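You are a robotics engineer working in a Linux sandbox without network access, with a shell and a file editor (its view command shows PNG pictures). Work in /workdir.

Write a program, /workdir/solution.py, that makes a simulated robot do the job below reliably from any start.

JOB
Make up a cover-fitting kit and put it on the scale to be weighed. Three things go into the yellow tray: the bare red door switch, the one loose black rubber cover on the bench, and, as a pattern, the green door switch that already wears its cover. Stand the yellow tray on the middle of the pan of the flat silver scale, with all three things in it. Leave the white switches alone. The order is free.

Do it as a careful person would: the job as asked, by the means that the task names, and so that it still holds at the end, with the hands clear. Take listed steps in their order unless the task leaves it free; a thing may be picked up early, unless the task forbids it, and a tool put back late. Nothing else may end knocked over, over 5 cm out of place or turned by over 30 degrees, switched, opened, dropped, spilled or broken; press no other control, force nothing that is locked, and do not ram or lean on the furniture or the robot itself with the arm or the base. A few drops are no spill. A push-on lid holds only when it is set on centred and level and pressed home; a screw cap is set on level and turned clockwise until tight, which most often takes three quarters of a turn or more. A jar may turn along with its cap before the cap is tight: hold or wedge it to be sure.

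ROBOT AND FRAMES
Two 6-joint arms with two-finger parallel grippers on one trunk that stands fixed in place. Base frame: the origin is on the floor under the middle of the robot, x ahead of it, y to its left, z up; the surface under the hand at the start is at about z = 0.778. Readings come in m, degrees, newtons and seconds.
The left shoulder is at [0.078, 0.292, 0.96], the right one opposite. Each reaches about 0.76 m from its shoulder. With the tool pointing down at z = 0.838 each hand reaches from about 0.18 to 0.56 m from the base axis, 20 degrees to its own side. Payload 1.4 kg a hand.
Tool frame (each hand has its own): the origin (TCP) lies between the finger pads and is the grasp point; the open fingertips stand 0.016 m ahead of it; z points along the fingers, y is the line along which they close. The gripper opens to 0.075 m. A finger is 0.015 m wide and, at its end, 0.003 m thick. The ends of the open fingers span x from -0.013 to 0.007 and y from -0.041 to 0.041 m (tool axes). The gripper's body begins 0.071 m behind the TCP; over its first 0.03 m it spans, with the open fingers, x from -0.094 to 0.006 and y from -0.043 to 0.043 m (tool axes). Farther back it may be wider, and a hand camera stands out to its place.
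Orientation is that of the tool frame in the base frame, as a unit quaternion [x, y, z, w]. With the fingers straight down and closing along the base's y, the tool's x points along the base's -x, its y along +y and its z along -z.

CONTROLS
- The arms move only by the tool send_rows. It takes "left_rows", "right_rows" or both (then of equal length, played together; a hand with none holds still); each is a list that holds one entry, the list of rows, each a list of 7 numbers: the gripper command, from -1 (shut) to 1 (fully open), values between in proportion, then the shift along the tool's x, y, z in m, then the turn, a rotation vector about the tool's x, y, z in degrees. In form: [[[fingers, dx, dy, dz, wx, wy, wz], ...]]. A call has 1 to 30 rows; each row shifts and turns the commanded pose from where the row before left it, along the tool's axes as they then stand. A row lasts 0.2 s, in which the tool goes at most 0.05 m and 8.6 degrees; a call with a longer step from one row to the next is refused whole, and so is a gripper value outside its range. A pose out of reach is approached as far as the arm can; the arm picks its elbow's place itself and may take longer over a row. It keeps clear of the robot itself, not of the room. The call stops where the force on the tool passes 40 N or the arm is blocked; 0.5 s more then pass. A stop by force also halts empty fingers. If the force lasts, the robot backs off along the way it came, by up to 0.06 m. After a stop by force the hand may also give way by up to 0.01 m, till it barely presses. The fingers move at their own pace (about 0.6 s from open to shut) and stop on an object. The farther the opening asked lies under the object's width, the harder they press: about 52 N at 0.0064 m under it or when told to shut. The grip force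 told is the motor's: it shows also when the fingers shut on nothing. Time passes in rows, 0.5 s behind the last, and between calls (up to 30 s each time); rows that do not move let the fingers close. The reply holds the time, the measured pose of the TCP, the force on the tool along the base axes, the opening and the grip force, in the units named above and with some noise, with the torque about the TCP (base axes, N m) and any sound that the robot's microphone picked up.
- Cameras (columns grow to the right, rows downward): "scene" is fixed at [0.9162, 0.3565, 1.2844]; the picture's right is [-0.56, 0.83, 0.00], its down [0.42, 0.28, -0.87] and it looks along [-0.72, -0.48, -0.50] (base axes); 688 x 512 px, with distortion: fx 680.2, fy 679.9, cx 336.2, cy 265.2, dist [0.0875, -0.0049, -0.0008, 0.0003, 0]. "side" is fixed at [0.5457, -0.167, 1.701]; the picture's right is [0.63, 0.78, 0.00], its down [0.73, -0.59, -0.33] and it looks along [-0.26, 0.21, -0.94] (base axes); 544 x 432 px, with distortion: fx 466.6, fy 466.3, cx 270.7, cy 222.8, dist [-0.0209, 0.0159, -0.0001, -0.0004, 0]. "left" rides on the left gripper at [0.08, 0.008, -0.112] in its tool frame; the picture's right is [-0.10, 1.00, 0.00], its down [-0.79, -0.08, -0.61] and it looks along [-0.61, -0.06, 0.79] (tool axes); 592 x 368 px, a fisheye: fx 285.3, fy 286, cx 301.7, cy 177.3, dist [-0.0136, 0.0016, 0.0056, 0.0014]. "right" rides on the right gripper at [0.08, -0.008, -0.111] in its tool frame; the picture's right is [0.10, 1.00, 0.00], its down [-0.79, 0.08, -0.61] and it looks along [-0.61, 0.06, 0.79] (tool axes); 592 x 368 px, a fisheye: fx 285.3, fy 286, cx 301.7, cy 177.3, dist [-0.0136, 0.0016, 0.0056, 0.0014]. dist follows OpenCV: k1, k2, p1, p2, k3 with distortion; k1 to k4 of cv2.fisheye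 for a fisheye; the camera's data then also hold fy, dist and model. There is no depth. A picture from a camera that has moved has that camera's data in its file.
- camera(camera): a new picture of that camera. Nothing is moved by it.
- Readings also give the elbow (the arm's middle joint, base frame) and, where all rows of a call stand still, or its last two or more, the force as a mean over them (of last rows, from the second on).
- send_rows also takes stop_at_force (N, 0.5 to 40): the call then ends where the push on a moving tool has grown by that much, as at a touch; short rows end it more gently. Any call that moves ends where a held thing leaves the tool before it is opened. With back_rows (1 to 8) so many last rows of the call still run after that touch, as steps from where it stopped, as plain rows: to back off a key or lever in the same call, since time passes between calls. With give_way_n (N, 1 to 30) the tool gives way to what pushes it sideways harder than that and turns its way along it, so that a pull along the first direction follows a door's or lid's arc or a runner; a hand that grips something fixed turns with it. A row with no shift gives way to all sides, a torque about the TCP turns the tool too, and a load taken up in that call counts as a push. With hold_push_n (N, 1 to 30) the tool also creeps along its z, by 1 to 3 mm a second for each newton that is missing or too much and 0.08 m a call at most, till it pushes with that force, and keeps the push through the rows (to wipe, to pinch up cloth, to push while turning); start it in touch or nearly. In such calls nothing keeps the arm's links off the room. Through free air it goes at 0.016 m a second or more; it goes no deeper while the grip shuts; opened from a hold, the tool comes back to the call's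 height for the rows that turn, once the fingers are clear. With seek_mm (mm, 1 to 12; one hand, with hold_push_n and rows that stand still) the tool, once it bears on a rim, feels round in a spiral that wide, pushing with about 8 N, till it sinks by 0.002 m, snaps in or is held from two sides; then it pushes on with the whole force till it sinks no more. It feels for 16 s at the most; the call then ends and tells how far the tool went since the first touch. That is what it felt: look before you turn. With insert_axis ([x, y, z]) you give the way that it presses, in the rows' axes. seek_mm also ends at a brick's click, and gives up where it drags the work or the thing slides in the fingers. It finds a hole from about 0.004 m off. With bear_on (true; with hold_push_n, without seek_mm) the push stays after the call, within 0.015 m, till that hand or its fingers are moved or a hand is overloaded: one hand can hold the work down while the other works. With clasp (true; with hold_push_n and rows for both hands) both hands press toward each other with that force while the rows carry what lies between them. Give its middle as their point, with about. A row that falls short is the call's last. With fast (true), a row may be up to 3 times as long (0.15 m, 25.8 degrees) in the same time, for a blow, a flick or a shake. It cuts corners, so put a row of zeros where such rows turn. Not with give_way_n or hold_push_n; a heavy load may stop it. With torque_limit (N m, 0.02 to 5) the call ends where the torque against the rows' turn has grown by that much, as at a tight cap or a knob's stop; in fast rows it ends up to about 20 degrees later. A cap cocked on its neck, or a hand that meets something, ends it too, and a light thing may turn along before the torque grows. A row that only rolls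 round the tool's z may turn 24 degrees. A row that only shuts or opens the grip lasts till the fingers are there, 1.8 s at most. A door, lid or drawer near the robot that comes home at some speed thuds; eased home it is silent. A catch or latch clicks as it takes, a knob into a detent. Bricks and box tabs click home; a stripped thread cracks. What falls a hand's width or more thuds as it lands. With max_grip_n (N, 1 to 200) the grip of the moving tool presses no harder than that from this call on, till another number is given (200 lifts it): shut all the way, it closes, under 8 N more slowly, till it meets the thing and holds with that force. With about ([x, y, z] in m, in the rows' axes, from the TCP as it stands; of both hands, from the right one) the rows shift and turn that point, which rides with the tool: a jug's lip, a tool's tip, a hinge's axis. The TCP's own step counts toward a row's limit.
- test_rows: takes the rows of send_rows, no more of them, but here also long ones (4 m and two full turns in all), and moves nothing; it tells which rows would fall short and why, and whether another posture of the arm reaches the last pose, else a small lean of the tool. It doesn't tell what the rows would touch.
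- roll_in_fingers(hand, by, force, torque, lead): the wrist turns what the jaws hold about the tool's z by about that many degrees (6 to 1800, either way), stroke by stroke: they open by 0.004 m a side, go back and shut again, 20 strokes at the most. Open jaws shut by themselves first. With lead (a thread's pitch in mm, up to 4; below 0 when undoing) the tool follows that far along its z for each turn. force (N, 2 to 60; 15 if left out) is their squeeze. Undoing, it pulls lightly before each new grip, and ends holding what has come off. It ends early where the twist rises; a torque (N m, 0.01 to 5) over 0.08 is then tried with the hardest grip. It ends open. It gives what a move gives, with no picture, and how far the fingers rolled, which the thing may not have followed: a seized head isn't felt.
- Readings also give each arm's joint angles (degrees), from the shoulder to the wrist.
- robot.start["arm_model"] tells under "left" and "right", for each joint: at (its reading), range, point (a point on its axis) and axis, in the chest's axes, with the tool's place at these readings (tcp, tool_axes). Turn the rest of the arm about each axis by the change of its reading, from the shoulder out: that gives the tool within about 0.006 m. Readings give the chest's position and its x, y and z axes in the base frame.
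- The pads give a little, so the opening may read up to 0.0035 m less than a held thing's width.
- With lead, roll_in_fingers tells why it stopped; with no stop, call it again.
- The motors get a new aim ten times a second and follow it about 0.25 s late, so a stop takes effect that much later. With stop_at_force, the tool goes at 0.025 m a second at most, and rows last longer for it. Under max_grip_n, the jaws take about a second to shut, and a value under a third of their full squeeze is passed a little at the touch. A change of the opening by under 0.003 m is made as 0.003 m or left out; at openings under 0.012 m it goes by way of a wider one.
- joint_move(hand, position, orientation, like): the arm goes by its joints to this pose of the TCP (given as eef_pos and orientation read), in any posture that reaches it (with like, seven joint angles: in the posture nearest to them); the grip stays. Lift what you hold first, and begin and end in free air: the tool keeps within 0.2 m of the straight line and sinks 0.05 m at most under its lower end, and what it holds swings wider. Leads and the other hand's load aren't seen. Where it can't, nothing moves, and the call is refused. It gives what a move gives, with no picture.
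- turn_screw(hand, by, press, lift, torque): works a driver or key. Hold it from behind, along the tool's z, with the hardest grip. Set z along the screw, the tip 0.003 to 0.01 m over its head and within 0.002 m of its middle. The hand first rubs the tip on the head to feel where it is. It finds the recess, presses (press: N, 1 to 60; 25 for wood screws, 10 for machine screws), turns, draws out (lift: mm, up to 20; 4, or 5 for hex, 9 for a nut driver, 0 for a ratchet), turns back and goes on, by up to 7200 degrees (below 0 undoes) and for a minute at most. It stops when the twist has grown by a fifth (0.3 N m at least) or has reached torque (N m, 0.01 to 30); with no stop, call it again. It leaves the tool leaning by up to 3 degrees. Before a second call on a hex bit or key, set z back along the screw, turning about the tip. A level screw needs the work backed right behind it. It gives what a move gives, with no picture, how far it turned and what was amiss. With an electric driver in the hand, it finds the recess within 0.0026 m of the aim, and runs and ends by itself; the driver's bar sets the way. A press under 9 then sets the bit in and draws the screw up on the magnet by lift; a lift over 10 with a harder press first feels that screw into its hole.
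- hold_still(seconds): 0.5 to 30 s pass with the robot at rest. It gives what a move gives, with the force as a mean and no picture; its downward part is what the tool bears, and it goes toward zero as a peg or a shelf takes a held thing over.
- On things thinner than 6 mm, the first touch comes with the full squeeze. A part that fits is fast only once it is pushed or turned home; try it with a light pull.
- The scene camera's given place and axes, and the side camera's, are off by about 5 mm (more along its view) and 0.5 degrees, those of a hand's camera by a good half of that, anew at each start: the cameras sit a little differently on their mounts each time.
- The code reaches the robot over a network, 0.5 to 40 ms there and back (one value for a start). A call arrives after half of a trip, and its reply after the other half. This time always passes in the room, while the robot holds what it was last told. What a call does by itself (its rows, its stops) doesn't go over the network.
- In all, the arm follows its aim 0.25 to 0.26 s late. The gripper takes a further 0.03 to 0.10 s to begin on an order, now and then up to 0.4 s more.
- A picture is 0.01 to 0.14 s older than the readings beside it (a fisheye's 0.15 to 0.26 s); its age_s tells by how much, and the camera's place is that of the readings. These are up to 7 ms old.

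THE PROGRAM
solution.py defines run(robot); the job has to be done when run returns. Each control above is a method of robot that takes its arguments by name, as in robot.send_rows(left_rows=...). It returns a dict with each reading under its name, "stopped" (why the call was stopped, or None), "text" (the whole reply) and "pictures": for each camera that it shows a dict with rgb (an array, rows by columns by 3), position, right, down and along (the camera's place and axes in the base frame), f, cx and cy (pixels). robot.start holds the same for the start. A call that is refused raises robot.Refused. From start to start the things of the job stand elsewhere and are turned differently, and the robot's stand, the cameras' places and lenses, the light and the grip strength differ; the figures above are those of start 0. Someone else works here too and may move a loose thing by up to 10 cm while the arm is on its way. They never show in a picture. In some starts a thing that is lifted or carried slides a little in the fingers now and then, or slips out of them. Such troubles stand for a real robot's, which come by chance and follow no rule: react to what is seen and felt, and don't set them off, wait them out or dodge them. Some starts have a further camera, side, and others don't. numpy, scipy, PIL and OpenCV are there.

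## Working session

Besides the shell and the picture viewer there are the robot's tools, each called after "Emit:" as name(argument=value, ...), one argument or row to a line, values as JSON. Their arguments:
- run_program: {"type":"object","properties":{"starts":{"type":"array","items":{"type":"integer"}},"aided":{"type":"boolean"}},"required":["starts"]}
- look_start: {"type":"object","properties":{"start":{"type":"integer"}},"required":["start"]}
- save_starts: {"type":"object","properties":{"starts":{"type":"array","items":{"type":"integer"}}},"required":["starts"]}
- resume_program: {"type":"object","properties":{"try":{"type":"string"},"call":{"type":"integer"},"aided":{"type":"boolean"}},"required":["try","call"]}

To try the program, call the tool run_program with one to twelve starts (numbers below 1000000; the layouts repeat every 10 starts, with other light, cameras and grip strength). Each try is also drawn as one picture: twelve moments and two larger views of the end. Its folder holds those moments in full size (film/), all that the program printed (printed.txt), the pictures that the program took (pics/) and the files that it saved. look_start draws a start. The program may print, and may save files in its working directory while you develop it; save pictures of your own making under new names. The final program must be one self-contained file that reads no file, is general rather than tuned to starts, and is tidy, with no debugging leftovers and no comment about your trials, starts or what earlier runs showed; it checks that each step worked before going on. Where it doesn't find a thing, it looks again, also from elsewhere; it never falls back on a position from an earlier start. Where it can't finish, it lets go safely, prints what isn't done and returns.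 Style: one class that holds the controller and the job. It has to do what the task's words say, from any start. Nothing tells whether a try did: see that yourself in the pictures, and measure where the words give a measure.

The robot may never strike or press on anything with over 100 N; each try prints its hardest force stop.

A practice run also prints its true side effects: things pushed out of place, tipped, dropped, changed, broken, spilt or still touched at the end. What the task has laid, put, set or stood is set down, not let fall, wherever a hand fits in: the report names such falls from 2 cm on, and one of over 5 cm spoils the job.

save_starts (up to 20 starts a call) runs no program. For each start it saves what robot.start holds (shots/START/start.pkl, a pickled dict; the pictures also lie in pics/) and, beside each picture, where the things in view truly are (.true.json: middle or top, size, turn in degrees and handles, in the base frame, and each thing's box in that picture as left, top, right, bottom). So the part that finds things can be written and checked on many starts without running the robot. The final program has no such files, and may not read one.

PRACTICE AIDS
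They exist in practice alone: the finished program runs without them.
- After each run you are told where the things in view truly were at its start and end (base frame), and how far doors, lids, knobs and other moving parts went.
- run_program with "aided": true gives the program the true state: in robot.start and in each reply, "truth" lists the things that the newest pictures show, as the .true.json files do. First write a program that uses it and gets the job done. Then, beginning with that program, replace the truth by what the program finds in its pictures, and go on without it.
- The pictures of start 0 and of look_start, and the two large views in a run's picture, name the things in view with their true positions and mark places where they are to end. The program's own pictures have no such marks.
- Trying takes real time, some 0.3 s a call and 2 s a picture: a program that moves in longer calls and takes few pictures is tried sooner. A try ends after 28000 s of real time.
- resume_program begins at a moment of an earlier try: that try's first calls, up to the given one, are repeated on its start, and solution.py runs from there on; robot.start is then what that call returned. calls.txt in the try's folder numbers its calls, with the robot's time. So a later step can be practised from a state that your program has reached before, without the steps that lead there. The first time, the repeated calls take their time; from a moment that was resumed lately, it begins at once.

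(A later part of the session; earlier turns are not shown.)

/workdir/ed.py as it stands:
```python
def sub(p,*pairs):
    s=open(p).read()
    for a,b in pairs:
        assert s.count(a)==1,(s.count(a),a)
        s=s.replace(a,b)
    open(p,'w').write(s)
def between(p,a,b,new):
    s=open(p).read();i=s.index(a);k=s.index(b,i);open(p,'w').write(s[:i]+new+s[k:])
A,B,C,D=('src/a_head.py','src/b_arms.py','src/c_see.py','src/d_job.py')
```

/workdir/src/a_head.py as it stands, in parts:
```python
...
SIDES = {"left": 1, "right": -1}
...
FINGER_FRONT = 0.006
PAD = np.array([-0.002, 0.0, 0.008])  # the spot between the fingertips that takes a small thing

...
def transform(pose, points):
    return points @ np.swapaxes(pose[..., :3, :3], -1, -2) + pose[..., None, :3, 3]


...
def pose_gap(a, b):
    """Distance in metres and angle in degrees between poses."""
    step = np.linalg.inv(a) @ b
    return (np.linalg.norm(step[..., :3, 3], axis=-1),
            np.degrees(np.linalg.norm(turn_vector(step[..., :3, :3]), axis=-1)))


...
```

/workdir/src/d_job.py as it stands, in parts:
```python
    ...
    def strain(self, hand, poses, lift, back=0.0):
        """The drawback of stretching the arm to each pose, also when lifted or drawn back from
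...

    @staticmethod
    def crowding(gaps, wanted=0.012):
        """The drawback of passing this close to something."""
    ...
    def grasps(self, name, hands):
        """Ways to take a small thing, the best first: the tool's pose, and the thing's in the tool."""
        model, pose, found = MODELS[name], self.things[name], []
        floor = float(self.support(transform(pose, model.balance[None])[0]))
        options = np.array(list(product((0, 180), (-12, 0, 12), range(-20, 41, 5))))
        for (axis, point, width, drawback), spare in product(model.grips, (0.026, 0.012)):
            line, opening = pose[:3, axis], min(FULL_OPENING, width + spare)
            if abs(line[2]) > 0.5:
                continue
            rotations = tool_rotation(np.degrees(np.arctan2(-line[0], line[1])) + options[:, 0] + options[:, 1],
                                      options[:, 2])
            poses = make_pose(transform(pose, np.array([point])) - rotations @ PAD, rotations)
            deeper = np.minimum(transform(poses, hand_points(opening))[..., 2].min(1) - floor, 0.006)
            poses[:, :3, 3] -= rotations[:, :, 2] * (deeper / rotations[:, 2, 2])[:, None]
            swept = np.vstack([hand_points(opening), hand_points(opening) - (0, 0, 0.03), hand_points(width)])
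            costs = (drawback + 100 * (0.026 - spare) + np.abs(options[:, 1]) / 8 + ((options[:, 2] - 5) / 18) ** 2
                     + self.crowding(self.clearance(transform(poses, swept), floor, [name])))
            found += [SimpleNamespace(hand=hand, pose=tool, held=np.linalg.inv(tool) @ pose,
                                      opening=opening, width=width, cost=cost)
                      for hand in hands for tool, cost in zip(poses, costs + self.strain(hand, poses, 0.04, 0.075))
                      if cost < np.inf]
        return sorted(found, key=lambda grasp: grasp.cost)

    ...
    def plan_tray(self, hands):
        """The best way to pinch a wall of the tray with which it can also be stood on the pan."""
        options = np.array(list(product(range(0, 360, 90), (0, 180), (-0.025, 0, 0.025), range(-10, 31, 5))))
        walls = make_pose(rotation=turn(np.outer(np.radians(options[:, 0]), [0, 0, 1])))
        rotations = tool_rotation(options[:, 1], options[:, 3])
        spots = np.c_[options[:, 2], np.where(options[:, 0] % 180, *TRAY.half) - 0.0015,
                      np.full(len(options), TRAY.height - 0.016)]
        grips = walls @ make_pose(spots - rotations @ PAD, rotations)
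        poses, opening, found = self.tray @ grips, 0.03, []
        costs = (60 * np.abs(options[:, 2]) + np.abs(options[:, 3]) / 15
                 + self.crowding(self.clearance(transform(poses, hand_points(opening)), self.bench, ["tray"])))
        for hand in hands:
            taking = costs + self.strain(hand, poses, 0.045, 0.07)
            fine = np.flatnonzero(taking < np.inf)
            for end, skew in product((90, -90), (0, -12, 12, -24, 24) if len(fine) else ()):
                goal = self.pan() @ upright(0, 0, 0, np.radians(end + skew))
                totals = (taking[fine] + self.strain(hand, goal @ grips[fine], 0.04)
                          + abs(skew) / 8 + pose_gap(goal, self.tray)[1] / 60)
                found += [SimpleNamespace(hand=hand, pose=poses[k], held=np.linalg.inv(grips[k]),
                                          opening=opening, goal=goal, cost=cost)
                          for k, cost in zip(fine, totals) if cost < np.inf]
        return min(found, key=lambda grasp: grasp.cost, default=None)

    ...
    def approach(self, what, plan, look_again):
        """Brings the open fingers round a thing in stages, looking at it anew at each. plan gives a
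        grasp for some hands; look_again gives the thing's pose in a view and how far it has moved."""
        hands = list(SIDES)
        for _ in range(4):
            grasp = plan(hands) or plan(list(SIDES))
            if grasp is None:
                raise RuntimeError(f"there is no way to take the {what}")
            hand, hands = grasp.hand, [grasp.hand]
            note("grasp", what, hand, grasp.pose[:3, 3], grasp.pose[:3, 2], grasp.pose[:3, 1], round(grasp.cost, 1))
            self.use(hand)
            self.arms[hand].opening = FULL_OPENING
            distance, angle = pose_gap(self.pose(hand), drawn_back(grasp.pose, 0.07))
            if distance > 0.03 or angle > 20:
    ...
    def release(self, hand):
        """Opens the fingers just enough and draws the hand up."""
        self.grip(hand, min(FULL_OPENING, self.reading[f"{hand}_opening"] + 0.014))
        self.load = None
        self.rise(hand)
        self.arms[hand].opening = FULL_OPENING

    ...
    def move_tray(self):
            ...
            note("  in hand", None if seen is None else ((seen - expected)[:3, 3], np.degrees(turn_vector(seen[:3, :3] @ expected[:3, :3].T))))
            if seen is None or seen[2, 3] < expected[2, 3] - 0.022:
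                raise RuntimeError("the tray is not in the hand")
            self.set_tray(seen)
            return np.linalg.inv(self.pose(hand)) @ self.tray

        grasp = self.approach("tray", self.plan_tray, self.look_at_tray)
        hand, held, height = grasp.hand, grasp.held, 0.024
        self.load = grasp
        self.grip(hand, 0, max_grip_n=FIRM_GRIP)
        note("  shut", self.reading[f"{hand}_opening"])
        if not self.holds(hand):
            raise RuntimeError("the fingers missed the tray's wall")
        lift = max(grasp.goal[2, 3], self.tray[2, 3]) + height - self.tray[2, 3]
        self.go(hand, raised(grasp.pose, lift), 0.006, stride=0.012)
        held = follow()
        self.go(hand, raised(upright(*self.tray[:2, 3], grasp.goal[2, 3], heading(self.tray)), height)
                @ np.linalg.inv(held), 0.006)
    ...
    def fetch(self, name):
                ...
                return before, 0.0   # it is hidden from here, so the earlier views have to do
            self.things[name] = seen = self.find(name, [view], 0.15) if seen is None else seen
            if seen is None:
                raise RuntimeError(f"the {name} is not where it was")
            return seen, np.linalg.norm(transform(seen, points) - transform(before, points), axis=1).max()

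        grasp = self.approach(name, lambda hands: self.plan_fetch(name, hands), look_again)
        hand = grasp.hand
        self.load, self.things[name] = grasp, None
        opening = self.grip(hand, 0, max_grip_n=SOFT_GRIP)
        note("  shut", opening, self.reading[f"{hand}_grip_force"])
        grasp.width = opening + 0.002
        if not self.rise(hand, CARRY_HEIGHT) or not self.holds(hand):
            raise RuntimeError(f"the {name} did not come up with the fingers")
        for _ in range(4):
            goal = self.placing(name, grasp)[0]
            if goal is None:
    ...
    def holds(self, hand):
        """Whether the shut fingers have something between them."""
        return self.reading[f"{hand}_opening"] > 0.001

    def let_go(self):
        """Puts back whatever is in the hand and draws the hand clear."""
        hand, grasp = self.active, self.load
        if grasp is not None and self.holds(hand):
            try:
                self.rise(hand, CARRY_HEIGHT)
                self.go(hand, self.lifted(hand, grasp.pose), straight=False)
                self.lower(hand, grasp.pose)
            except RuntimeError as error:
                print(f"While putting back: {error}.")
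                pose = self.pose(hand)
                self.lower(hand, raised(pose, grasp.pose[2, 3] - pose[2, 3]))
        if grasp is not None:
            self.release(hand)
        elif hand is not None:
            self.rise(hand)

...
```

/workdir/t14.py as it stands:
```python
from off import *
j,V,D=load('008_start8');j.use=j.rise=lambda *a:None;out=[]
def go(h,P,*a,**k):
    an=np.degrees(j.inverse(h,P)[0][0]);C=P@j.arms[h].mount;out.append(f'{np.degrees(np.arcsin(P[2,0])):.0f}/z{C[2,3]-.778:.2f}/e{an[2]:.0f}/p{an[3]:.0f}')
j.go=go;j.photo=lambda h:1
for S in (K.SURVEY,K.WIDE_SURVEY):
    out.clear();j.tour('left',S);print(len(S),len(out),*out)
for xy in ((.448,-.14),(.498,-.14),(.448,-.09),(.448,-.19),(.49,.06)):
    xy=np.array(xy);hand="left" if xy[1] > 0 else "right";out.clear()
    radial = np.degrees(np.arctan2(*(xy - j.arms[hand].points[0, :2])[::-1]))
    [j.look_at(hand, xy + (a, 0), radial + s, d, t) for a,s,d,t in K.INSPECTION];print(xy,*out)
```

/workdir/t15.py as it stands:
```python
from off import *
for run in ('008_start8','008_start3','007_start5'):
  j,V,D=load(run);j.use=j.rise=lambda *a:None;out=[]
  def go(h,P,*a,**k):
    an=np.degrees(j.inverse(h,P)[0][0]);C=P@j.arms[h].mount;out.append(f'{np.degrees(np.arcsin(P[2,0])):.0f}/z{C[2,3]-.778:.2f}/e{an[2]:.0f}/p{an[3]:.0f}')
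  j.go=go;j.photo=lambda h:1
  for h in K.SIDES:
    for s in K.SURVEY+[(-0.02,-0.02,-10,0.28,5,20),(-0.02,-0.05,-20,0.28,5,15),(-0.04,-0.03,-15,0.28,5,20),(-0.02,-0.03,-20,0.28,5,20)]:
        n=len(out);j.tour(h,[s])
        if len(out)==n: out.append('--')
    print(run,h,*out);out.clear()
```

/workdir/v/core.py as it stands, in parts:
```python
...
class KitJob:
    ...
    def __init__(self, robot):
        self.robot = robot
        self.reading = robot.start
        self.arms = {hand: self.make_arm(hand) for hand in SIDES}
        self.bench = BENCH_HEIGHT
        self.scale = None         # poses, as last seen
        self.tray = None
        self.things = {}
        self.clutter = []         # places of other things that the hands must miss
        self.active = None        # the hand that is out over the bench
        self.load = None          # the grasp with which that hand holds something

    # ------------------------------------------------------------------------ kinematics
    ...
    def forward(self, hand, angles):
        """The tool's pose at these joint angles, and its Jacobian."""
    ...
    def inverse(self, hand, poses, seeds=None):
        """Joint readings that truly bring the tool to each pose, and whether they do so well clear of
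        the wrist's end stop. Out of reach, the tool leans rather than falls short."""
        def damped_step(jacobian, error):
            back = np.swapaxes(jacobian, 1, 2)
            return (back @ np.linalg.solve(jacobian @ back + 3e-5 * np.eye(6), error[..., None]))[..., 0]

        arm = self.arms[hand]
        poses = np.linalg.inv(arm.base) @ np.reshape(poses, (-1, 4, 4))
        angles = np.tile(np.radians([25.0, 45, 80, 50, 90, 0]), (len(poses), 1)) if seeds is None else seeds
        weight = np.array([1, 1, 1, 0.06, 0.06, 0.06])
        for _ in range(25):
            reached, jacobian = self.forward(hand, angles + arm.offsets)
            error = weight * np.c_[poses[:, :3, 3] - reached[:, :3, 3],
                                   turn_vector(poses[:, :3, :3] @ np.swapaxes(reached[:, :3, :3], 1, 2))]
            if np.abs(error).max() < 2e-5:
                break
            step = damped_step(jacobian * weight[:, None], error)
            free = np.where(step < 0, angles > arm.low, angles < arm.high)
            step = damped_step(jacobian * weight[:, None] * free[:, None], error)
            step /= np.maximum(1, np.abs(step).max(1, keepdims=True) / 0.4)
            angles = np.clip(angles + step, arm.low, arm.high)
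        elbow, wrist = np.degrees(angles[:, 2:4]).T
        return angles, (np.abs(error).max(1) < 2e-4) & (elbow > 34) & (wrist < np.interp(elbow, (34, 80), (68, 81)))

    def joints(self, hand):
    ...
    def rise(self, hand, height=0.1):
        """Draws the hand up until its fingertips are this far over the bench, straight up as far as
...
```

```bash
cd /workdir && python - <<'E'
from ed import *
sub(A,('''PAD = np.array''','''HOUSING = np.array(list(product((-0.094, 0.006), (-0.072, 0.072), [-0.071])))   # the gripper's widest part
TRUNK = SimpleNamespace(front=0.17, top=0.9)   # of the robot's lower body, with a margin
PAD = np.array'''))
sub(B,('''        """Joint readings that truly bring the tool to each pose, and whether they do so well clear of
        the wrist's end stop. Out of reach, the tool leans rather than falls short."""''',
'''        """Joint readings that truly bring the tool to each pose, and whether they do so well clear of
        the wrist's end stop and of the trunk. Out of reach, the tool leans rather than falls short."""'''),
('''        return angles, (np.abs(error).max(1) < 2e-4) & (elbow > 34) & (wrist < np.interp(elbow, (34, 80), (68, 81)))
''','''        x, _, z = transform(self.forward(hand, angles)[0], HOUSING).T
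        return angles, ((np.abs(error).max(1) < 2e-4) & ((x > TRUNK.front) | (z > TRUNK.top)).all(0)
                        & (elbow > 34) & (wrist < np.interp(elbow, (34, 80), (68, 81))))
'''),
('''        self.load = None          # the grasp with which that hand holds something
''','''        self.grasp = None         # the one that this hand is trying
        self.loaded = False       # whether its fingers have shut for it
        self.failed = []          # grasps that came to nothing
'''))
sub(D,('''    @staticmethod
    def crowding(''','''    def distrust(self, hand, poses):
        """The drawback of grasps like ones that have failed more than once."""
        gaps = [pose_gap(poses, grasp.pose) for grasp in self.failed if grasp.hand == hand]
        return 4 * np.maximum(sum((distance < 0.03) & (angle < 20) for distance, angle in gaps) - 1, 0)

    @staticmethod
    def crowding('''),
('''            found += [SimpleNamespace(hand=hand, pose=tool, held=np.linalg.inv(tool) @ pose,
                                      opening=opening, width=width, cost=cost)
                      for hand in hands for tool, cost in zip(poses, costs + self.strain(hand, poses, 0.04, 0.075))
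                      if cost < np.inf]
''','''            for hand in hands:
                totals = costs + self.strain(hand, poses, 0.04, 0.075) + self.distrust(hand, poses)
                found += [SimpleNamespace(hand=hand, pose=tool, held=np.linalg.inv(tool) @ pose,
                                          opening=opening, width=width, cost=cost)
                          for tool, cost in zip(poses, totals) if cost < np.inf]
'''),
('taking = costs + self.strain(hand, poses, 0.045, 0.07)','taking = costs + self.strain(hand, poses, 0.045, 0.07) + self.distrust(hand, poses)'),
('            grasp = plan(hands) or plan(list(SIDES))','            self.grasp = grasp = plan(hands) or plan(list(SIDES))'),
('''        self.load = None
        self.rise(hand)''','''        self.grasp, self.loaded = None, False
        self.rise(hand)'''),
('        self.load = grasp\n','        self.loaded = True\n'),
('self.load, self.things[name] = grasp, None','self.loaded, self.things[name] = True, None'),
('''        hand, grasp = self.active, self.load
        if grasp is not None and self.holds(hand):''','''        hand, grasp, self.grasp = self.active, self.grasp, None
        if grasp is not None:
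            self.failed.append(grasp)
        if self.loaded and self.holds(hand):'''),
('''        if grasp is not None:
            self.release(hand)''','''        if self.loaded:
            self.release(hand)'''))
E
sed -n '/def let_go/,$p' src/d_job.py; export OMP_NUM_THREADS=1; python t8.py 0 3 7 8 | grep rubbe| cut -c1-150; python t15.py | head -2;  python t14.py
```

```text
    def let_go(self):
        """Puts back whatever is in the hand and draws the hand clear."""
        hand, grasp, self.grasp = self.active, self.grasp, None
        if grasp is not None:
            self.failed.append(grasp)
        if self.loaded and self.holds(hand):
            try:
                self.rise(hand, CARRY_HEIGHT)
                self.go(hand, self.lifted(hand, grasp.pose), straight=False)
                self.lower(hand, grasp.pose)
            except RuntimeError as error:
                print(f"While putting back: {error}.")
                pose = self.pose(hand)
                self.lower(hand, raised(pose, grasp.pose[2, 3] - pose[2, 3]))
        if self.loaded:
            self.release(hand)
        elif hand is not None:
            self.rise(hand)

    # ------------------------------------------------------------------------ the job

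    def undone(self):
        return ["tray"] * (not self.tray_on_pan()) + [name for name in MODELS if not self.in_tray(name)]

    def step(self, part):
        """Tries one part of the job, after looking for whatever it needs that is lost."""
        def lost():
            return self.tray is None or (self.scale if part == "tray" else self.things.get(part)) is None

        for stops in (SURVEY, WIDE_SURVEY):
            if lost():
                self.survey(stops)
        if lost():
            raise RuntimeError("not everything for it was found")
        if part == "tray" and not self.tray_on_pan():
            self.move_tray()
        elif part != "tray" and not self.in_tray(part):
            self.fetch(part)
        self.inspect()
        if part == "tray" and self.tray_on_pan() and not self.tray_on_pan(CENTRED / 2):
            self.move_tray()
            self.inspect()

    def work(self):
        self.survey(SURVEY, calibrate=True)
        attempts = dict.fromkeys(["tray", *MODELS], 0)
        failures = attempts.copy()
        while parts := [part for part in self.undone() if attempts[part] < 8]:
            part = min(parts, key=lambda part: failures[part] // 3)
            attempts[part] += 1
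            try:
                self.step(part)
            except (RuntimeError, self.robot.Refused) as error:
                print(f"Setback with the {part}: {error}.")
                note(f"Setback with the {part}: {error}.")
                failures[part] += 1
                self.let_go()
                self.survey(SURVEY)
                if not self.undone():
                    self.inspect()

    def run(self):
        def attempt(action, *arguments):
            try:
                action(*arguments)
            except (RuntimeError, self.robot.Refused) as error:
                print(f"Stopped: {error}.")

        attempt(self.work)
        attempt(self.let_go)
        if not self.undone():
            print("The tray stands on the middle of the pan with all three things in it.")
            return
        for hand in SIDES:
            attempt(self.park, hand)
        for part in self.undone():
            print("Not done: the tray is not on the middle of the pan." if part == "tray"
                  else f"Not done: the {part} is not in the tray.")


def run(robot):
    KitJob(robot).run()
   rubbe r [0.265 0.061 0.794] tilt 5 yaw 22 0.05 1.5 -> [ 0.448 -0.145  0.82 ] tilt 5 yaw -90 1.6 [0.008 0.   ] 1.5
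   rubbe r [0.258 0.018 0.794] tilt 5 yaw 10 0.05 1.5 -> [ 0.448 -0.145  0.82 ] tilt 5 yaw -90 1.6 [-0.008  0.   ] 1.5
   rubbe r [ 0.233 -0.073  0.794] tilt 5 yaw -34 0.05 1.5 -> [ 0.448 -0.145  0.82 ] tilt 5 yaw -90 1.5 [0.008 0.   ] 1.4
   rubbe r [0.284 0.105 0.794] tilt 5 yaw 152 0.05 1.5 -> [ 0.448 -0.145  0.82 ] tilt 5 yaw -90 1.5 [0.008 0.   ] 1.7
008_start8 left -9/z0.32/e77/p78 -5/z0.22/e73/p77 -15/z0.21/e96/p41 -20/z0.21/e65/p59 -20/z0.24/e56/p72 -5/z0.26/e72/p67 -25/z0.19/e68/p68 -14/z0.20/e68/p70 -29/z0.17/e61/p74 -21/z0.19/e60/p68 -25/z0.19/e61/p75 -25/z0.19/e68/p68
008_start8 right -9/z0.32/e77/p78 -5/z0.22/e73/p77 -15/z0.21/e97/p41 -20/z0.21/e65/p59 -20/z0.24/e56/p72 -5/z0.26/e72/p67 -25/z0.19/e68/p68 -14/z0.20/e68/p70 -29/z0.17/e62/p74 -21/z0.19/e60/p68 -25/z0.19/e62/p75 -25/z0.19/e68/p68
8 8 -9/z0.32/e77/p78 -5/z0.22/e73/p77 -15/z0.21/e96/p41 -20/z0.21/e65/p59 -20/z0.24/e56/p72 -5/z0.26/e72/p67 -25/z0.19/e68/p68 -14/z0.20/e68/p70
7 7 17/z0.29/e98/p80 -1/z0.29/e80/p75 -12/z0.25/e52/p71 -16/z0.23/e43/p70 15/z0.27/e70/p72 -21/z0.22/e62/p71 5/z0.30/e83/p80
[ 0.448 -0.14 ] -1/z0.27/e77/p74 -5/z0.26/e67/p75 -5/z0.32/e82/p76 -9/z0.36/e89/p80
[ 0.498 -0.14 ] -5/z0.26/e65/p76 -13/z0.24/e62/p72 -9/z0.31/e79/p72 -13/z0.34/e89/p74
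[ 0.448 -0.09 ] -1/z0.27/e68/p77 -9/z0.25/e66/p73 -5/z0.32/e75/p78 -9/z0.36/e84/p81
[ 0.448 -0.19 ] 3/z0.28/e77/p76 -5/z0.26/e74/p72 -5/z0.32/e87/p75 -9/z0.36/e93/p80
[0.49 0.06] -9/z0.25/e68/p71 -17/z0.23/e52/p73 -9/z0.31/e69/p75 -13/z0.34/e82/p75
```

```bash
cd /workdir && ls && cat build.py && wc -l src/*.py && cat src/a_head.py src/b_arms.py
```

```text
base.py
base2.py
build.py
cal.py
cal2.py
cal3.py
cal4.py
cal5.py
cal6.py
common.py
crops.py
dev_probe.py
dev_slip.py
dev_tail.py
e1.py
ed.py
exp1.py
fing.py
fing2.py
kin.py
mock.py
nt.sh
off.py
pics
q.py
runs
shots
solution.py
src
start0
t1.py
t10.py
t11.py
t12.py
t13.py
t14.py
t15.py
t16.py
t17.py
t2.py
t3.py
t4.py
t5.py
t6.py
t7.py
t8.py
t9.py
tt.py
v
import sys,os,re
src=''.join(open('/workdir/src/'+f).read() for f in sorted(os.listdir('/workdir/src')) if f[0] in 'abcd' and f.endswith('.py'))
if not sys.argv[1:]: src=re.sub(r'(?m)^ *note\(.*\n','',src)
for f in sys.argv[1:]: src+=open(f).read()
open('/workdir/solution.py','w').write(src)
  338 src/a_head.py
  207 src/b_arms.py
  445 src/c_see.py
  450 src/d_job.py
 1440 total
"""Make up a cover-fitting kit and stand it on the scale.

The arms' readings are some degrees off, so both arms are first calibrated from their own
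hand cameras. The tray is then stood on the middle of the pan, and the green switch, the loose
cover and the red switch are set down in it. Each step starts from fresh pictures and is checked
in new ones; whatever was moved or has slipped is found again and fetched again.

Poses are 4x4 matrices in the base frame, lengths are metres.
"""
from itertools import combinations, product
from types import SimpleNamespace

import cv2
import numpy as np
from scipy.optimize import minimize
from scipy.spatial import ConvexHull
from scipy.spatial.transform import Rotation

SIDES = {"left": 1, "right": -1}
JOINTS = [0, 1, 3, 4, 5, 6]           # the six real joints among the seven that are read
BENCH_HEIGHT = 0.778
FULL_OPENING = 0.075
MIDDLE = np.array([0.44, 0.0])        # of the part of the bench that the arms can reach
AREA = (0.17, 0.75, -0.42, 0.42)      # x and y limits of the search
CELL = 0.002                          # grid of the top views of that area

# The tray's and the scale's frames lie in the middle of their bottoms, x along the longer side.
TRAY = SimpleNamespace(half=np.array([0.085, 0.060]), corner=0.0115, height=0.043, taper=0.002,
                       floor=0.003)
SCALE = SimpleNamespace(half=np.array([0.110, 0.085]), corner=0.02, height=0.018,
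                        pan=0.018, button=np.array([-0.086, -0.055]))
CLUTTER = SimpleNamespace(half=np.array([0.03, 0.03]), corner=0.03, height=0.026)   # any other thing

# Sections through a finger: tool z, tool x of its back edge, thickness. Its front edge is straight.
FINGER = np.array([[0.016, -0.004, 0.004], [0.0, -0.018, 0.008], [-0.015, -0.031, 0.011],
                   [-0.03, -0.045, 0.017], [-0.045, -0.07, 0.024], [-0.055, -0.094, 0.026],
                   [-0.07, -0.094, 0.026]])
FINGER_FRONT = 0.006
HOUSING = np.array(list(product((-0.094, 0.006), (-0.072, 0.072), [-0.071])))   # the gripper's widest part
TRUNK = SimpleNamespace(front=0.17, top=0.9)   # of the robot's lower body, with a margin
PAD = np.array([-0.002, 0.0, 0.008])  # the spot between the fingertips that takes a small thing

CARRY_HEIGHT = 0.085                  # of the fingertips over the bench, clear of the tray on the scale
CENTRED = 0.012                       # how far from the pan's middle the tray may stand
SOFT_GRIP, FIRM_GRIP, TOUCH = 20, 200, 22   # newtons; the joints' friction counts as touch, too

# Where the left hand looks from (the right one mirrors it): the spot's x and y from the middle,
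# the hand's yaw, the distance, the tilt and the sideways tilt.
SURVEY = [(0.0, 0.12, 10, 0.38, -15, 0), (-0.1, 0.06, 25, 0.32, -15, 10), (0.05, 0.08, 25, 0.28, 15, -15),
          (0.08, 0.0, -30, 0.30, 20, 15), (0.0, -0.1, -60, 0.34, 0, -15), (-0.1, -0.08, -80, 0.30, -15, 10),
          (-0.02, -0.03, -20, 0.28, 5, 20), (0.0, 0.05, -50, 0.27, -10, -20)]
WIDE_SURVEY = [(-0.16, 0.25, 0, 0.32, -25, 0), (0.0, 0.28, 20, 0.32, -15, 0), (0.14, 0.2, 0, 0.3, 0, 0),
               (0.14, 0.05, -25, 0.3, 0, 0), (0.0, 0.1, 70, 0.3, -15, 0), (0.02, 0.0, -100, 0.3, -15, 0),
               (-0.16, 0.05, -45, 0.32, -25, 0)]
# Views into the tray: the spot's x from its middle, the swing round it, the distance and the tilt.
INSPECTION = [(-0.03, -50, 0.3, -15), (0.03, 50, 0.3, -15), (-0.02, 0, 0.36, -15), (-0.03, 0, 0.42, 5)]


# ---------------------------------------------------------------------------- geometry

def make_pose(position=(0, 0, 0), rotation=np.eye(3)):
    position, rotation = np.asarray(position, float), np.asarray(rotation, float)
    pose = np.zeros(np.broadcast_shapes(position.shape[:-1], rotation.shape[:-2]) + (4, 4))
    pose[..., :3, :3], pose[..., :3, 3], pose[..., 3, 3] = rotation, position, 1
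    return pose


def turn(vector):
    return Rotation.from_rotvec(vector).as_matrix()


def turn_vector(rotation):
    return Rotation.from_matrix(rotation).as_rotvec()


def upright(x, y, z, yaw):
    return make_pose((x, y, z), turn([0, 0, yaw]))


def heading(pose):
    return np.arctan2(pose[1, 0], pose[0, 0])


def lean(pose):
    """Angle in degrees between a pose's z axis and the vertical."""
    return np.degrees(np.arccos(min(1.0, abs(pose[2, 2]))))


def raised(pose, height):
    return make_pose(np.multiply.outer(height, [0, 0, 1])) @ pose


def drawn_back(tool, distance):
    return tool @ make_pose((0, 0, -distance))


def transform(pose, points):
    return points @ np.swapaxes(pose[..., :3, :3], -1, -2) + pose[..., None, :3, 3]


def tool_rotation(yaw, tilt=0.0, sideways=0.0):
    """The tool pointing down, turned by yaw, its fingers tilted away from its camera (degrees)."""
    angles = np.stack(np.broadcast_arrays(yaw, np.negative(tilt), sideways), -1)
    return Rotation.from_euler("ZYX", angles, degrees=True).as_matrix() @ np.diag([-1.0, 1, -1])


def pose_gap(a, b):
    """Distance in metres and angle in degrees between poses."""
    step = np.linalg.inv(a) @ b
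    return (np.linalg.norm(step[..., :3, 3], axis=-1),
            np.degrees(np.linalg.norm(turn_vector(step[..., :3, :3]), axis=-1)))


def outline_distance(xy, half, corner):
    """Signed distance from a rounded rectangle about the origin, negative inside."""
    d = np.abs(xy) - (half - corner)
    outside = np.hypot(np.maximum(d[..., 0], 0), np.maximum(d[..., 1], 0))
    return outside + np.minimum(np.maximum(d[..., 0], d[..., 1]), 0) - corner


def footprint_distance(points, pose, shape):
    """The same for points of the base frame and the outline of a shape that stands at a pose."""
    local = (points[..., :2] - pose[:2, 3]) @ turn([0, 0, heading(pose)])[:2, :2]
    return outline_distance(local, shape.half, shape.corner)


def footprint(points):
    """The pose and the shape of the smallest upright box round some points."""
    (x, y), size, angle = cv2.minAreaRect(np.float32(points[:, :2] * 1000))
    return (upright(x / 1000, y / 1000, 0, np.radians(angle)),
            SimpleNamespace(half=np.array(size) / 2000, corner=0.004, height=points[:, 2].max()))


def hand_points(opening):
    """Points on the fingers, the gripper's body and its camera, in the tool frame."""
    points = []
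    for z in np.r_[np.arange(0.016, -0.05, -0.006), -0.055]:
        back, thick = (np.interp(-z, -FINGER[:, 0], FINGER[:, k]) for k in (1, 2))
        xs = np.linspace(back, FINGER_FRONT, 2 + int((FINGER_FRONT - back) / 0.012))
        points += [(x, side * (opening / 2 + t), z) for x, side, t in product(xs, (-1, 1), (0, thick))]
    points += product(np.linspace(-0.094, 0.006, 5), np.linspace(-0.045, 0.045, 5), [-0.063])
    points += product((0.04, 0.065, 0.1), (-0.022, 0, 0.022), (-0.098, -0.13))
    return np.array(points)


def robust_fit(residuals, start, sigma, scales, weights=1.0, expected=0.0):
    """Least squares that ignores residuals far over each of the scales in turn; the unknowns are
    thought to lie within about sigma of what is expected."""
    x, prior = np.array(start, float), 1 / np.asarray(sigma, float) ** 2
    for scale in scales:
        r = residuals(x)
        jacobian = np.array([residuals(x + 1e-5 * e) - r for e in np.eye(len(x))]) / 1e-5
        weighted = jacobian * (weights / (1 + (r / scale) ** 2))
        x -= np.linalg.solve(weighted @ jacobian.T + np.diag(prior), weighted @ r + prior * (x - expected))
    return x


# ---------------------------------------------------------------------------- the small things

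def block(x0, x1, half_width, z0, z1):
    return np.array(list(product((x0, x1), (-half_width, half_width), (z0, z1))))


def ring(x, radius, z):
    a = np.linspace(0, 2 * np.pi, 12, endpoint=False)
    return np.c_[x + radius * np.cos(a), radius * np.sin(a), np.full(12, z)]


def tab(half_length, half_width, z0, z1):
    """A plate that is square at one end and round at the other."""
    end = half_length - half_width
    return np.vstack([block(-half_length, end, half_width, z0, z1),
                      ring(end, half_width, z0), ring(end, half_width, z1)])


def switch_body(colour):
    return [(colour, block(-0.021, -0.008, 0.0075, -0.013, 0.010)),
            (colour, block(-0.008, 0.002, 0.0075, -0.007, 0.010))]


def cover_parts(z):
    return [("black", tab(0.0245, 0.0105, z - 0.0075, z - 0.002)),
            ("black", np.vstack([ring(-0.014, 0.010, z - 0.002), ring(-0.014, 0.010, z + 0.001),
                                 ring(-0.014, 0.005, z + 0.007)])),
            ("black", np.vstack([ring(-0.014, 0.0045, z + 0.007), ring(-0.014, 0.0045, z + 0.011)]))]


def make_model(colour, parts, balance, grips):
    """parts: (colour, convex points) from low z to high z. balance: the centre of mass.
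    grips: (axis of the model to close along, point to close on, width there, drawback)."""
    points = np.vstack([p for _, p in parts])
    hull, rests = ConvexHull(points), []
    for corners, plane in zip(hull.simplices, hull.equations):
        down = plane[:3]
        shares = np.linalg.solve(np.vstack([np.c_[points[corners].T, down], [1, 1, 1, 0]]),
                                 np.r_[balance, 1])[:3]
        if shares.min() > -0.1 and all(down @ known < np.cos(np.radians(20)) for known in rests):
            rests.append(down)
    rests = [Rotation.align_vectors([0, 0, -1], down)[0].as_matrix() for down in rests]
    centre = np.mean([p.mean(0) for c, p in parts if c == colour][:2], 0)
    edges = points[hull.simplices[:, [0, 1, 1, 2, 2, 0]].reshape(-1, 2)]
    halfway = edges[np.linalg.norm(edges[:, 0] - edges[:, 1], axis=1) > 0.025].mean(1)
    outline = np.vstack([points[hull.vertices], np.unique(halfway.round(3), axis=0)])
    return SimpleNamespace(colour=colour, parts=parts, points=points, outline=outline, rests=rests,
                           centre=centre, balance=np.array(balance), grips=grips)


MODELS = {
    "red switch": make_model(
        "red", switch_body("red") + [
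            (None, tab(0.0225, 0.009, 0.010, 0.0118)), ("red", block(-0.021, 0.002, 0.0075, 0.0118, 0.0135)),
            ("black", np.vstack([ring(-0.014, 0.0025, 0.0135), ring(-0.014, 0.0025, 0.024)]))],
        (-0.008, 0, 0.004),
        [(0, (0, 0, 0.008), 0.045, 0), (1, (-0.010, 0, 0.002), 0.018, 0),
         (2, (-0.002, 0, 0.001), 0.030, 3)]),
    "green switch": make_model(
        "green", switch_body("green") + cover_parts(0.017), (-0.008, 0, 0.005),
        [(0, (0, 0, 0.010), 0.050, 0), (1, (-0.008, 0, 0.006), 0.022, 0),
         (2, (0.003, 0, 0.004), 0.030, 3)]),
    "rubber cover": make_model(
        "black", cover_parts(0), (-0.003, 0, -0.003),
        [(1, (-0.004, 0, -0.004), 0.022, 0), (0, (0, 0, -0.004), 0.050, 1.5),
         (2, (0.007, 0, -0.005), 0.014, 0.5)]),
}


# ---------------------------------------------------------------------------- pictures

def project(picture, camera, points):
    """Pixels of points in a hand's fisheye camera at the given pose (x right, y down, z along its view)."""
    local = (points - camera[:3, 3]) @ camera[:3, :3]
    radius = np.maximum(np.hypot(local[..., 0], local[..., 1]), 1e-9)
    angle = np.arctan2(radius, local[..., 2])
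    bent = angle * np.polyval(np.r_[picture["dist"][::-1], 1], np.minimum(angle, 1.5) ** 2)
    focal, centre = [picture["f"], picture["fy"]], [picture["cx"], picture["cy"]]
    return local[..., :2] * (bent / radius)[..., None] * focal + centre


def pixel_rays(picture, pixels):
    """Unit rays of pixels in the camera's frame."""
    angles = np.linspace(1e-6, 1.4, 400)
    table = project(picture, np.eye(4), np.c_[np.sin(angles), 0 * angles, np.cos(angles)])
    xy = (pixels - [picture["cx"], picture["cy"]]) / [picture["f"], picture["fy"]]
    radius = np.maximum(np.hypot(*xy.T), 1e-9)
    angle = np.interp(radius, (table[:, 0] - picture["cx"]) / picture["f"], angles)
    return np.c_[xy * (np.sin(angle) / radius)[:, None], np.cos(angle)]


def sample(image, pixels):
    return cv2.remap(image, pixels.astype(np.float32), None, cv2.INTER_LINEAR)


def ramp(value, low, high):
    return np.clip((value - low) / (high - low), 0, 1).astype(np.float32)


def area_grid():
    xs, ys = np.arange(AREA[0], AREA[1], CELL), np.arange(AREA[2], AREA[3], CELL)
    return np.stack(np.meshgrid(xs, ys, [0.0], indexing="ij"), -1)[:, :, 0]


def colour_maps(rgb, white):
    """How surely each pixel has each of the colours that matter; white is the bench's colour."""
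    image = cv2.GaussianBlur(rgb.astype(np.float32), (0, 0), 0.6) / np.float32(white)
    r, g, b = cv2.split(image)
    high, low = np.maximum(np.maximum(r, g), b), np.minimum(np.minimum(r, g), b)
    red = ramp((r - g - 0.6 * np.maximum(g - b, 0)) / (r + 0.06), 0.14, 0.30) * ramp(r, 0.10, 0.17)
    green = ramp((g - np.maximum(r, b)) / (g + 0.06), 0.10, 0.22) * ramp(g, 0.15, 0.22)
    return {"red": red, "green": green,
            "black": ramp(high, 0.50, 0.32) * ramp(high - low, 0.22, 0.13) * (1 - red) * (1 - green),
            "pale": ramp(low, 0.45, 0.6) * ramp((high - low) / (high + 0.01), 0.28, 0.16),
            "yellow": ((g > 0.55 * r) & (g < 1.05 * r) & (r > 0.2) & (b < 0.26 * (r + g))).astype(np.float32),
            "yellowness": (r + g) / 2 - b}


def clear_pixels(picture, mount, opening, margin):
    """Mask of the pixels that show the room, not the camera's own hand or the lens's rim."""
    hidden = np.zeros(picture["rgb"].shape[:2], np.uint8)
    solids = [np.array(list(product((-0.094, -0.04, 0.008), np.linspace(-0.045, 0.045, 7), (-0.061, -0.11))))]
    for side, k in product((-1, 1), range(len(FINGER) - 1)):
        solids.append(np.array([(x, side * (opening / 2 + t), z) for z, back, thick in FINGER[k:k + 2]
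                                for x in (back, FINGER_FRONT) for t in (0, thick)]))
    for solid in solids:
        cv2.fillConvexPoly(hidden, cv2.convexHull(np.int32(np.round(project(picture, mount, solid)))), 1)
    hidden = cv2.dilate(hidden, cv2.getStructuringElement(cv2.MORPH_ELLIPSE, (2 * margin + 1,) * 2))
    rows, columns = np.indices(hidden.shape)
    hidden[np.hypot(columns - picture["cx"], rows - picture["cy"]) > 0.5 * hidden.shape[1]] = 1
    hidden[:2], hidden[-2:], hidden[:, :2], hidden[:, -2:] = 1, 1, 1, 1
    return (1 - hidden).astype(np.float32)


def tray_edge_rays(view):
    """Rays along the outline of the tray, wherever nothing hides it."""
    def spots(pixels):
        """Where the rays of pixels pass at about the tray's height."""
        rays = pixel_rays(view.picture, pixels.astype(float)) @ view.camera[:3, :3].T
        reach = (BENCH_HEIGHT + 0.03 - view.camera[2, 3]) / np.minimum(rays[:, 2:], -1e-3)
        return np.float32(view.camera[:2, 3] + rays[:, :2] * reach)

    _, labels, stats, centres = cv2.connectedComponentsWithStats(np.uint8(view.colours["yellow"] * view.clear))
    x, y = spots(centres).T
    areas = stats[:, cv2.CC_STAT_AREA] * ((x > AREA[0]) & (x < AREA[1]) & (y > AREA[2]) & (y < AREA[3]))
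    areas[0] = 0
    main = np.argmax(areas)
    if areas[main] < 800:
        return np.zeros((0, 3))
    mask = np.uint8(((areas > 150) & (np.hypot(x - x[main], y - y[main]) < 0.16))[labels])
    edge = np.vstack(cv2.findContours(mask, cv2.RETR_EXTERNAL, cv2.CHAIN_APPROX_NONE)[0])[::4, 0]
    hull = cv2.convexHull(spots(edge))   # an edge well inside it is that of a label or of something in front
    edge = edge[[cv2.pointPolygonTest(hull, tuple(map(float, spot)), True) < 0.003 for spot in spots(edge)]]
    soft = cv2.GaussianBlur(mask.astype(np.float32), (0, 0), 2)
    outward = -np.stack(np.gradient(soft)[::-1], -1)[edge[:, 1], edge[:, 0]]
    outward /= np.linalg.norm(outward, axis=1, keepdims=True) + 1e-9
    steps = np.arange(-3, 4.01, 0.25)
    across = edge[:, None] + outward[:, None] * steps[:, None]
    profile = sample(view.colours["yellowness"], across)
    inner, outer = profile[:, :4].mean(1, keepdims=True), profile[:, -4:].mean(1, keepdims=True)
    good = ((sample(view.clear, across).min(1) > 0.99) & (sample(view.colours["black"], across)[:, -1] < 0.5)
            & (inner - outer > 0.12)[:, 0])
    share = np.clip((profile - outer) / np.maximum(inner - outer, 1e-3), 0, 1)[:, 2:-4]
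    offset = steps[2] + 0.25 * (share.sum(1, keepdims=True) - 0.5)
    return pixel_rays(view.picture, (edge + outward * offset)[good])


def wall_distances(tray, origins, rays, low=0.0):
    """How far outside the tray's wall rays pass, at several heights up to its rim, and how far
    from their origins that is."""
    origins, rays = (origins - tray[:3, 3]) @ tray[:3, :3], rays @ tray[:3, :3]
    heights = np.linspace(low, TRAY.height, 7)
    reach = (heights - origins[..., 2:]) / np.minimum(rays[..., 2:], -0.05)
    xy = origins[..., None, :2] + rays[..., None, :2] * reach[..., None]
    return outline_distance(xy, TRAY.half, TRAY.corner) + TRAY.taper * (1 - heights / TRAY.height), reach


def tray_misfit(tray, origins, rays):
    """Angles in milliradians by which rays miss the outline of a tray at this pose."""
    distances, reach = wall_distances(tray, origins, rays)
    return 1000 * (distances / np.maximum(reach, 0.02)).min(-1)


class KitJob:
    """The two arms with their cameras, what they have seen, and the job."""

    def __init__(self, robot):
        self.robot = robot
        self.reading = robot.start
        self.arms = {hand: self.make_arm(hand) for hand in SIDES}
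        self.bench = BENCH_HEIGHT
        self.scale = None         # poses, as last seen
        self.tray = None
        self.things = {}
        self.clutter = []         # places of other things that the hands must miss
        self.active = None        # the hand that is out over the bench
        self.grasp = None         # the one that this hand is trying
        self.loaded = False       # whether its fingers have shut for it
        self.failed = []          # grasps that came to nothing

    # ------------------------------------------------------------------------ kinematics

    def make_arm(self, hand):
        model, chest = self.reading["arm_model"][hand], np.array(self.reading["chest position"])
        axes = np.array(model["axis"])[JOINTS]
        axes /= np.linalg.norm(axes, axis=1, keepdims=True)
        points = np.array(model["point"])[JOINTS] + chest
        twists = np.zeros((6, 4, 4))
        twists[:, :3, :3] = np.cross(np.eye(3), axes[:, None])
        twists[:, :3, 3] = np.cross(points, axes)
        low, high = np.radians(np.array(model["range"])[JOINTS] + [3, -3]).T
        low[2] = np.radians(30)   # keeps the elbow from stretching straight
        picture = self.reading["pictures"][hand]
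        camera = make_pose(picture["position"], Rotation.from_matrix(
            np.array([picture["right"], picture["down"], picture["along"]]).T).as_matrix())
        tool = make_pose(np.array(model["tcp"]) + chest,
                         Rotation.from_matrix(np.array(model["tool_axes"]).T).as_matrix())
        mount = np.linalg.inv(self.read_pose(hand)) @ camera
        return SimpleNamespace(axes=axes, points=points, twists=twists, tool=tool, low=low, high=high,
                               zero=np.radians(np.array(model["at"])[JOINTS]), offsets=np.zeros(6),
                               base=np.eye(4), mount=mount, given_mount=mount,
                               white=np.full(3, 200.0), opening=FULL_OPENING)

    def forward(self, hand, angles):
        """The tool's pose at these joint angles, and its Jacobian."""
        arm, angles = self.arms[hand], np.asarray(angles)
        pose, axes, points = np.broadcast_to(np.eye(4), angles.shape[:-1] + (4, 4)), [], []
        for k, twist in enumerate(arm.twists):
            axes.append(pose[..., :3, :3] @ arm.axes[k])
            points.append(pose[..., :3, :3] @ arm.points[k] + pose[..., :3, 3])
            angle = (angles[..., k] - arm.zero[k])[..., None, None]
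            pose = pose @ (np.eye(4) + np.sin(angle) * twist + (1 - np.cos(angle)) * (twist @ twist))
        pose, axes, points = pose @ arm.tool, np.stack(axes, -2), np.stack(points, -2)
        jacobian = np.concatenate([np.cross(axes, pose[..., None, :3, 3] - points), axes], -1)
        return pose, np.swapaxes(jacobian, -1, -2)

    def inverse(self, hand, poses, seeds=None):
        """Joint readings that truly bring the tool to each pose, and whether they do so well clear of
        the wrist's end stop and of the trunk. Out of reach, the tool leans rather than falls short."""
        def damped_step(jacobian, error):
            back = np.swapaxes(jacobian, 1, 2)
            return (back @ np.linalg.solve(jacobian @ back + 3e-5 * np.eye(6), error[..., None]))[..., 0]

        arm = self.arms[hand]
        poses = np.linalg.inv(arm.base) @ np.reshape(poses, (-1, 4, 4))
        angles = np.tile(np.radians([25.0, 45, 80, 50, 90, 0]), (len(poses), 1)) if seeds is None else seeds
        weight = np.array([1, 1, 1, 0.06, 0.06, 0.06])
        for _ in range(25):
            reached, jacobian = self.forward(hand, angles + arm.offsets)
            error = weight * np.c_[poses[:, :3, 3] - reached[:, :3, 3],
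                                   turn_vector(poses[:, :3, :3] @ np.swapaxes(reached[:, :3, :3], 1, 2))]
            if np.abs(error).max() < 2e-5:
                break
            step = damped_step(jacobian * weight[:, None], error)
            free = np.where(step < 0, angles > arm.low, angles < arm.high)
            step = damped_step(jacobian * weight[:, None] * free[:, None], error)
            step /= np.maximum(1, np.abs(step).max(1, keepdims=True) / 0.4)
            angles = np.clip(angles + step, arm.low, arm.high)
        elbow, wrist = np.degrees(angles[:, 2:4]).T
        x, _, z = transform(self.forward(hand, angles)[0], HOUSING).T
        return angles, ((np.abs(error).max(1) < 2e-4) & ((x > TRUNK.front) | (z > TRUNK.top)).all(0)
                        & (elbow > 34) & (wrist < np.interp(elbow, (34, 80), (68, 81))))

    def joints(self, hand):
        return np.radians(np.array(self.reading[f"{hand}_joint angles"])[JOINTS])

    def read_pose(self, hand):
        return make_pose(self.reading[f"{hand}_eef_pos"],
                         Rotation.from_quat(self.reading[f"{hand}_orientation"]).as_matrix())

    def reached(self, hand, angles):
        """Where the tool truly is at these joint readings."""
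        return self.arms[hand].base @ self.forward(hand, angles + self.arms[hand].offsets)[0]

    def true_pose(self, hand, angles, read):
        """A read pose of the tool, corrected for the arm's errors."""
        return self.reached(hand, angles) @ np.linalg.inv(self.forward(hand, angles)[0]) @ read

    def pose(self, hand):
        return self.true_pose(hand, self.joints(hand), self.read_pose(hand))

    # ------------------------------------------------------------------------ moving

    def send(self, hand, steps, **options):
        """Plays steps of the tool (shift and turn); tells whether they ran to their end."""
        grip = float(np.clip(2 * self.arms[hand].opening / FULL_OPENING - 1, -1, 1))
        rows = [[grip, *map(float, step)] for step in steps]
        for first in range(0, len(rows), 30):
            self.reading = self.robot.send_rows(**{f"{hand}_rows": [rows[first:first + 30]]}, **options)
            if self.reading["stopped"]:
                return False
        return True

    def grip(self, hand, opening, **options):
        """Sets the fingers and gives the opening at which they came to rest."""
        self.arms[hand].opening = opening
        self.send(hand, np.zeros((4, 6)), **options)
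        return self.reading[f"{hand}_opening"]

    def way(self, hand, goal, count, straight):
        """Read poses that lead to the goal, by a straight line or by turning the joints evenly
        without sagging on the way."""
        start, now = self.pose(hand), self.joints(hand)
        end = self.inverse(hand, goal, now[None] if straight else None)[0]
        shares = np.linspace(0, 1, count + 1)[1:, None]
        angles = now + shares * (end - now)
        if straight:
            swing = turn_vector(start[:3, :3].T @ goal[:3, :3])
            line = make_pose(start[:3, 3] + shares * (goal[:3, 3] - start[:3, 3]),
                             start[:3, :3] @ turn(shares * swing))
        else:
            line = self.reached(hand, angles)
            level = start[2, 3] + shares[:, 0] * (goal[2, 3] - start[2, 3])
            line = raised(line, np.maximum(level - line[:, 2, 3], 0))
        angles = self.inverse(hand, line, angles)[0]
        short, leaning = pose_gap(self.reached(hand, angles[-1]), goal)
        if short > 0.01 or leaning > 8:
            raise RuntimeError(f"the {hand} hand cannot reach where it has to go")
        return np.concatenate([self.read_pose(hand)[None], self.forward(hand, angles)[0]])

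    def move(self, hand, goal, straight=True, stride=0.025, **options):
        """One pass toward the goal; tells whether nothing stopped it."""
        poses = self.way(hand, goal, 8, straight)
        lengths, angles = pose_gap(poses[:-1], poses[1:])
        count = max(1, int(np.ceil(8 * max(lengths.max() / stride, angles.max() / 6.5))))
        poses = self.way(hand, goal, count, straight)
        steps = np.linalg.inv(poses[:-1]) @ poses[1:]
        steps = np.c_[steps[:, :3, 3], np.degrees(turn_vector(steps[:, :3, :3]))]
        return self.send(hand, np.vstack([steps, np.zeros(6)]), **options)

    def go(self, hand, goal, tolerance=0.012, straight=True, stride=0.025):
        """Moves to the goal and makes up for what the soft joints leave over."""
        distance = np.inf
        for _ in range(6):
            before = distance
            if not self.move(hand, goal, straight or distance < 0.05, stride):
                raise RuntimeError(f"the {hand} hand was stopped: {self.reading['stopped']}")
            distance, angle = pose_gap(self.pose(hand), goal)
            if distance < tolerance and angle < 400 * tolerance + 0.3 or distance > max(0.02, before - 0.003):
                break
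        if distance > max(0.008, 2 * tolerance):
            raise RuntimeError(f"the {hand} hand did not get where it was sent")

    def lower(self, hand, goal, up=(0, 0, 1)):
        """Comes gently down onto a goal from the given direction, in stages that each make up for
        the error of the last; gives the height that is left where something is in the way."""
        def height(pose):
            return self.pose(hand)[2, 3] - pose[2, 3]

        for back in (0.055, 0.04, 0.026, 0.014, 0.005, 0.0):
            stage = make_pose(np.multiply(up, back)) @ goal
            for _ in range(3):
                before = height(stage)
                if before < (0.005 if back else 0.002):
                    break
                self.move(hand, stage, stride=0.004, stop_at_force=TOUCH)
                if height(stage) > before - 0.0015 and self.reading[f"{hand}_ft_force"][2] > TOUCH / 4:
                    break
            if height(stage) > 0.005:
                break
        return height(goal)

    def rise(self, hand, height=0.1):
        """Draws the hand up until its fingertips are this far over the bench, straight up as far as
        the arm allows; tells whether nothing stopped it."""
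        for _ in range(4):
            pose = self.pose(hand)
            missing = self.bench + height - transform(pose, hand_points(0))[:, 2].min()
            if missing < 0.008:
                break
            inward = (self.arms[hand].points[0] - pose[:3, 3]) * [1, 1, 0]
            ways = np.array(list(product(np.arange(0, 0.4, 0.03), (missing, min(missing, 0.03)))))
            goals = make_pose(ways[:, :1] * inward) @ raised(pose, ways[:, 1])
            reachable = self.inverse(hand, goals, np.tile(self.joints(hand), (len(goals), 1)))[1]
            if not self.move(hand, goals[np.argmax(reachable)], stride=0.015):
                return False
        return True

    def park(self, hand):
        self.rise(hand)
        self.go(hand, make_pose((0.25, 0.36 * SIDES[hand], self.bench + 0.21), tool_rotation(0)),
                tolerance=0.03, straight=False, stride=0.04)

    def use(self, hand):
        """Gives this hand the bench to itself."""
        if self.active != hand:
            self.park("left" if hand == "right" else "right")
            self.active = hand
```

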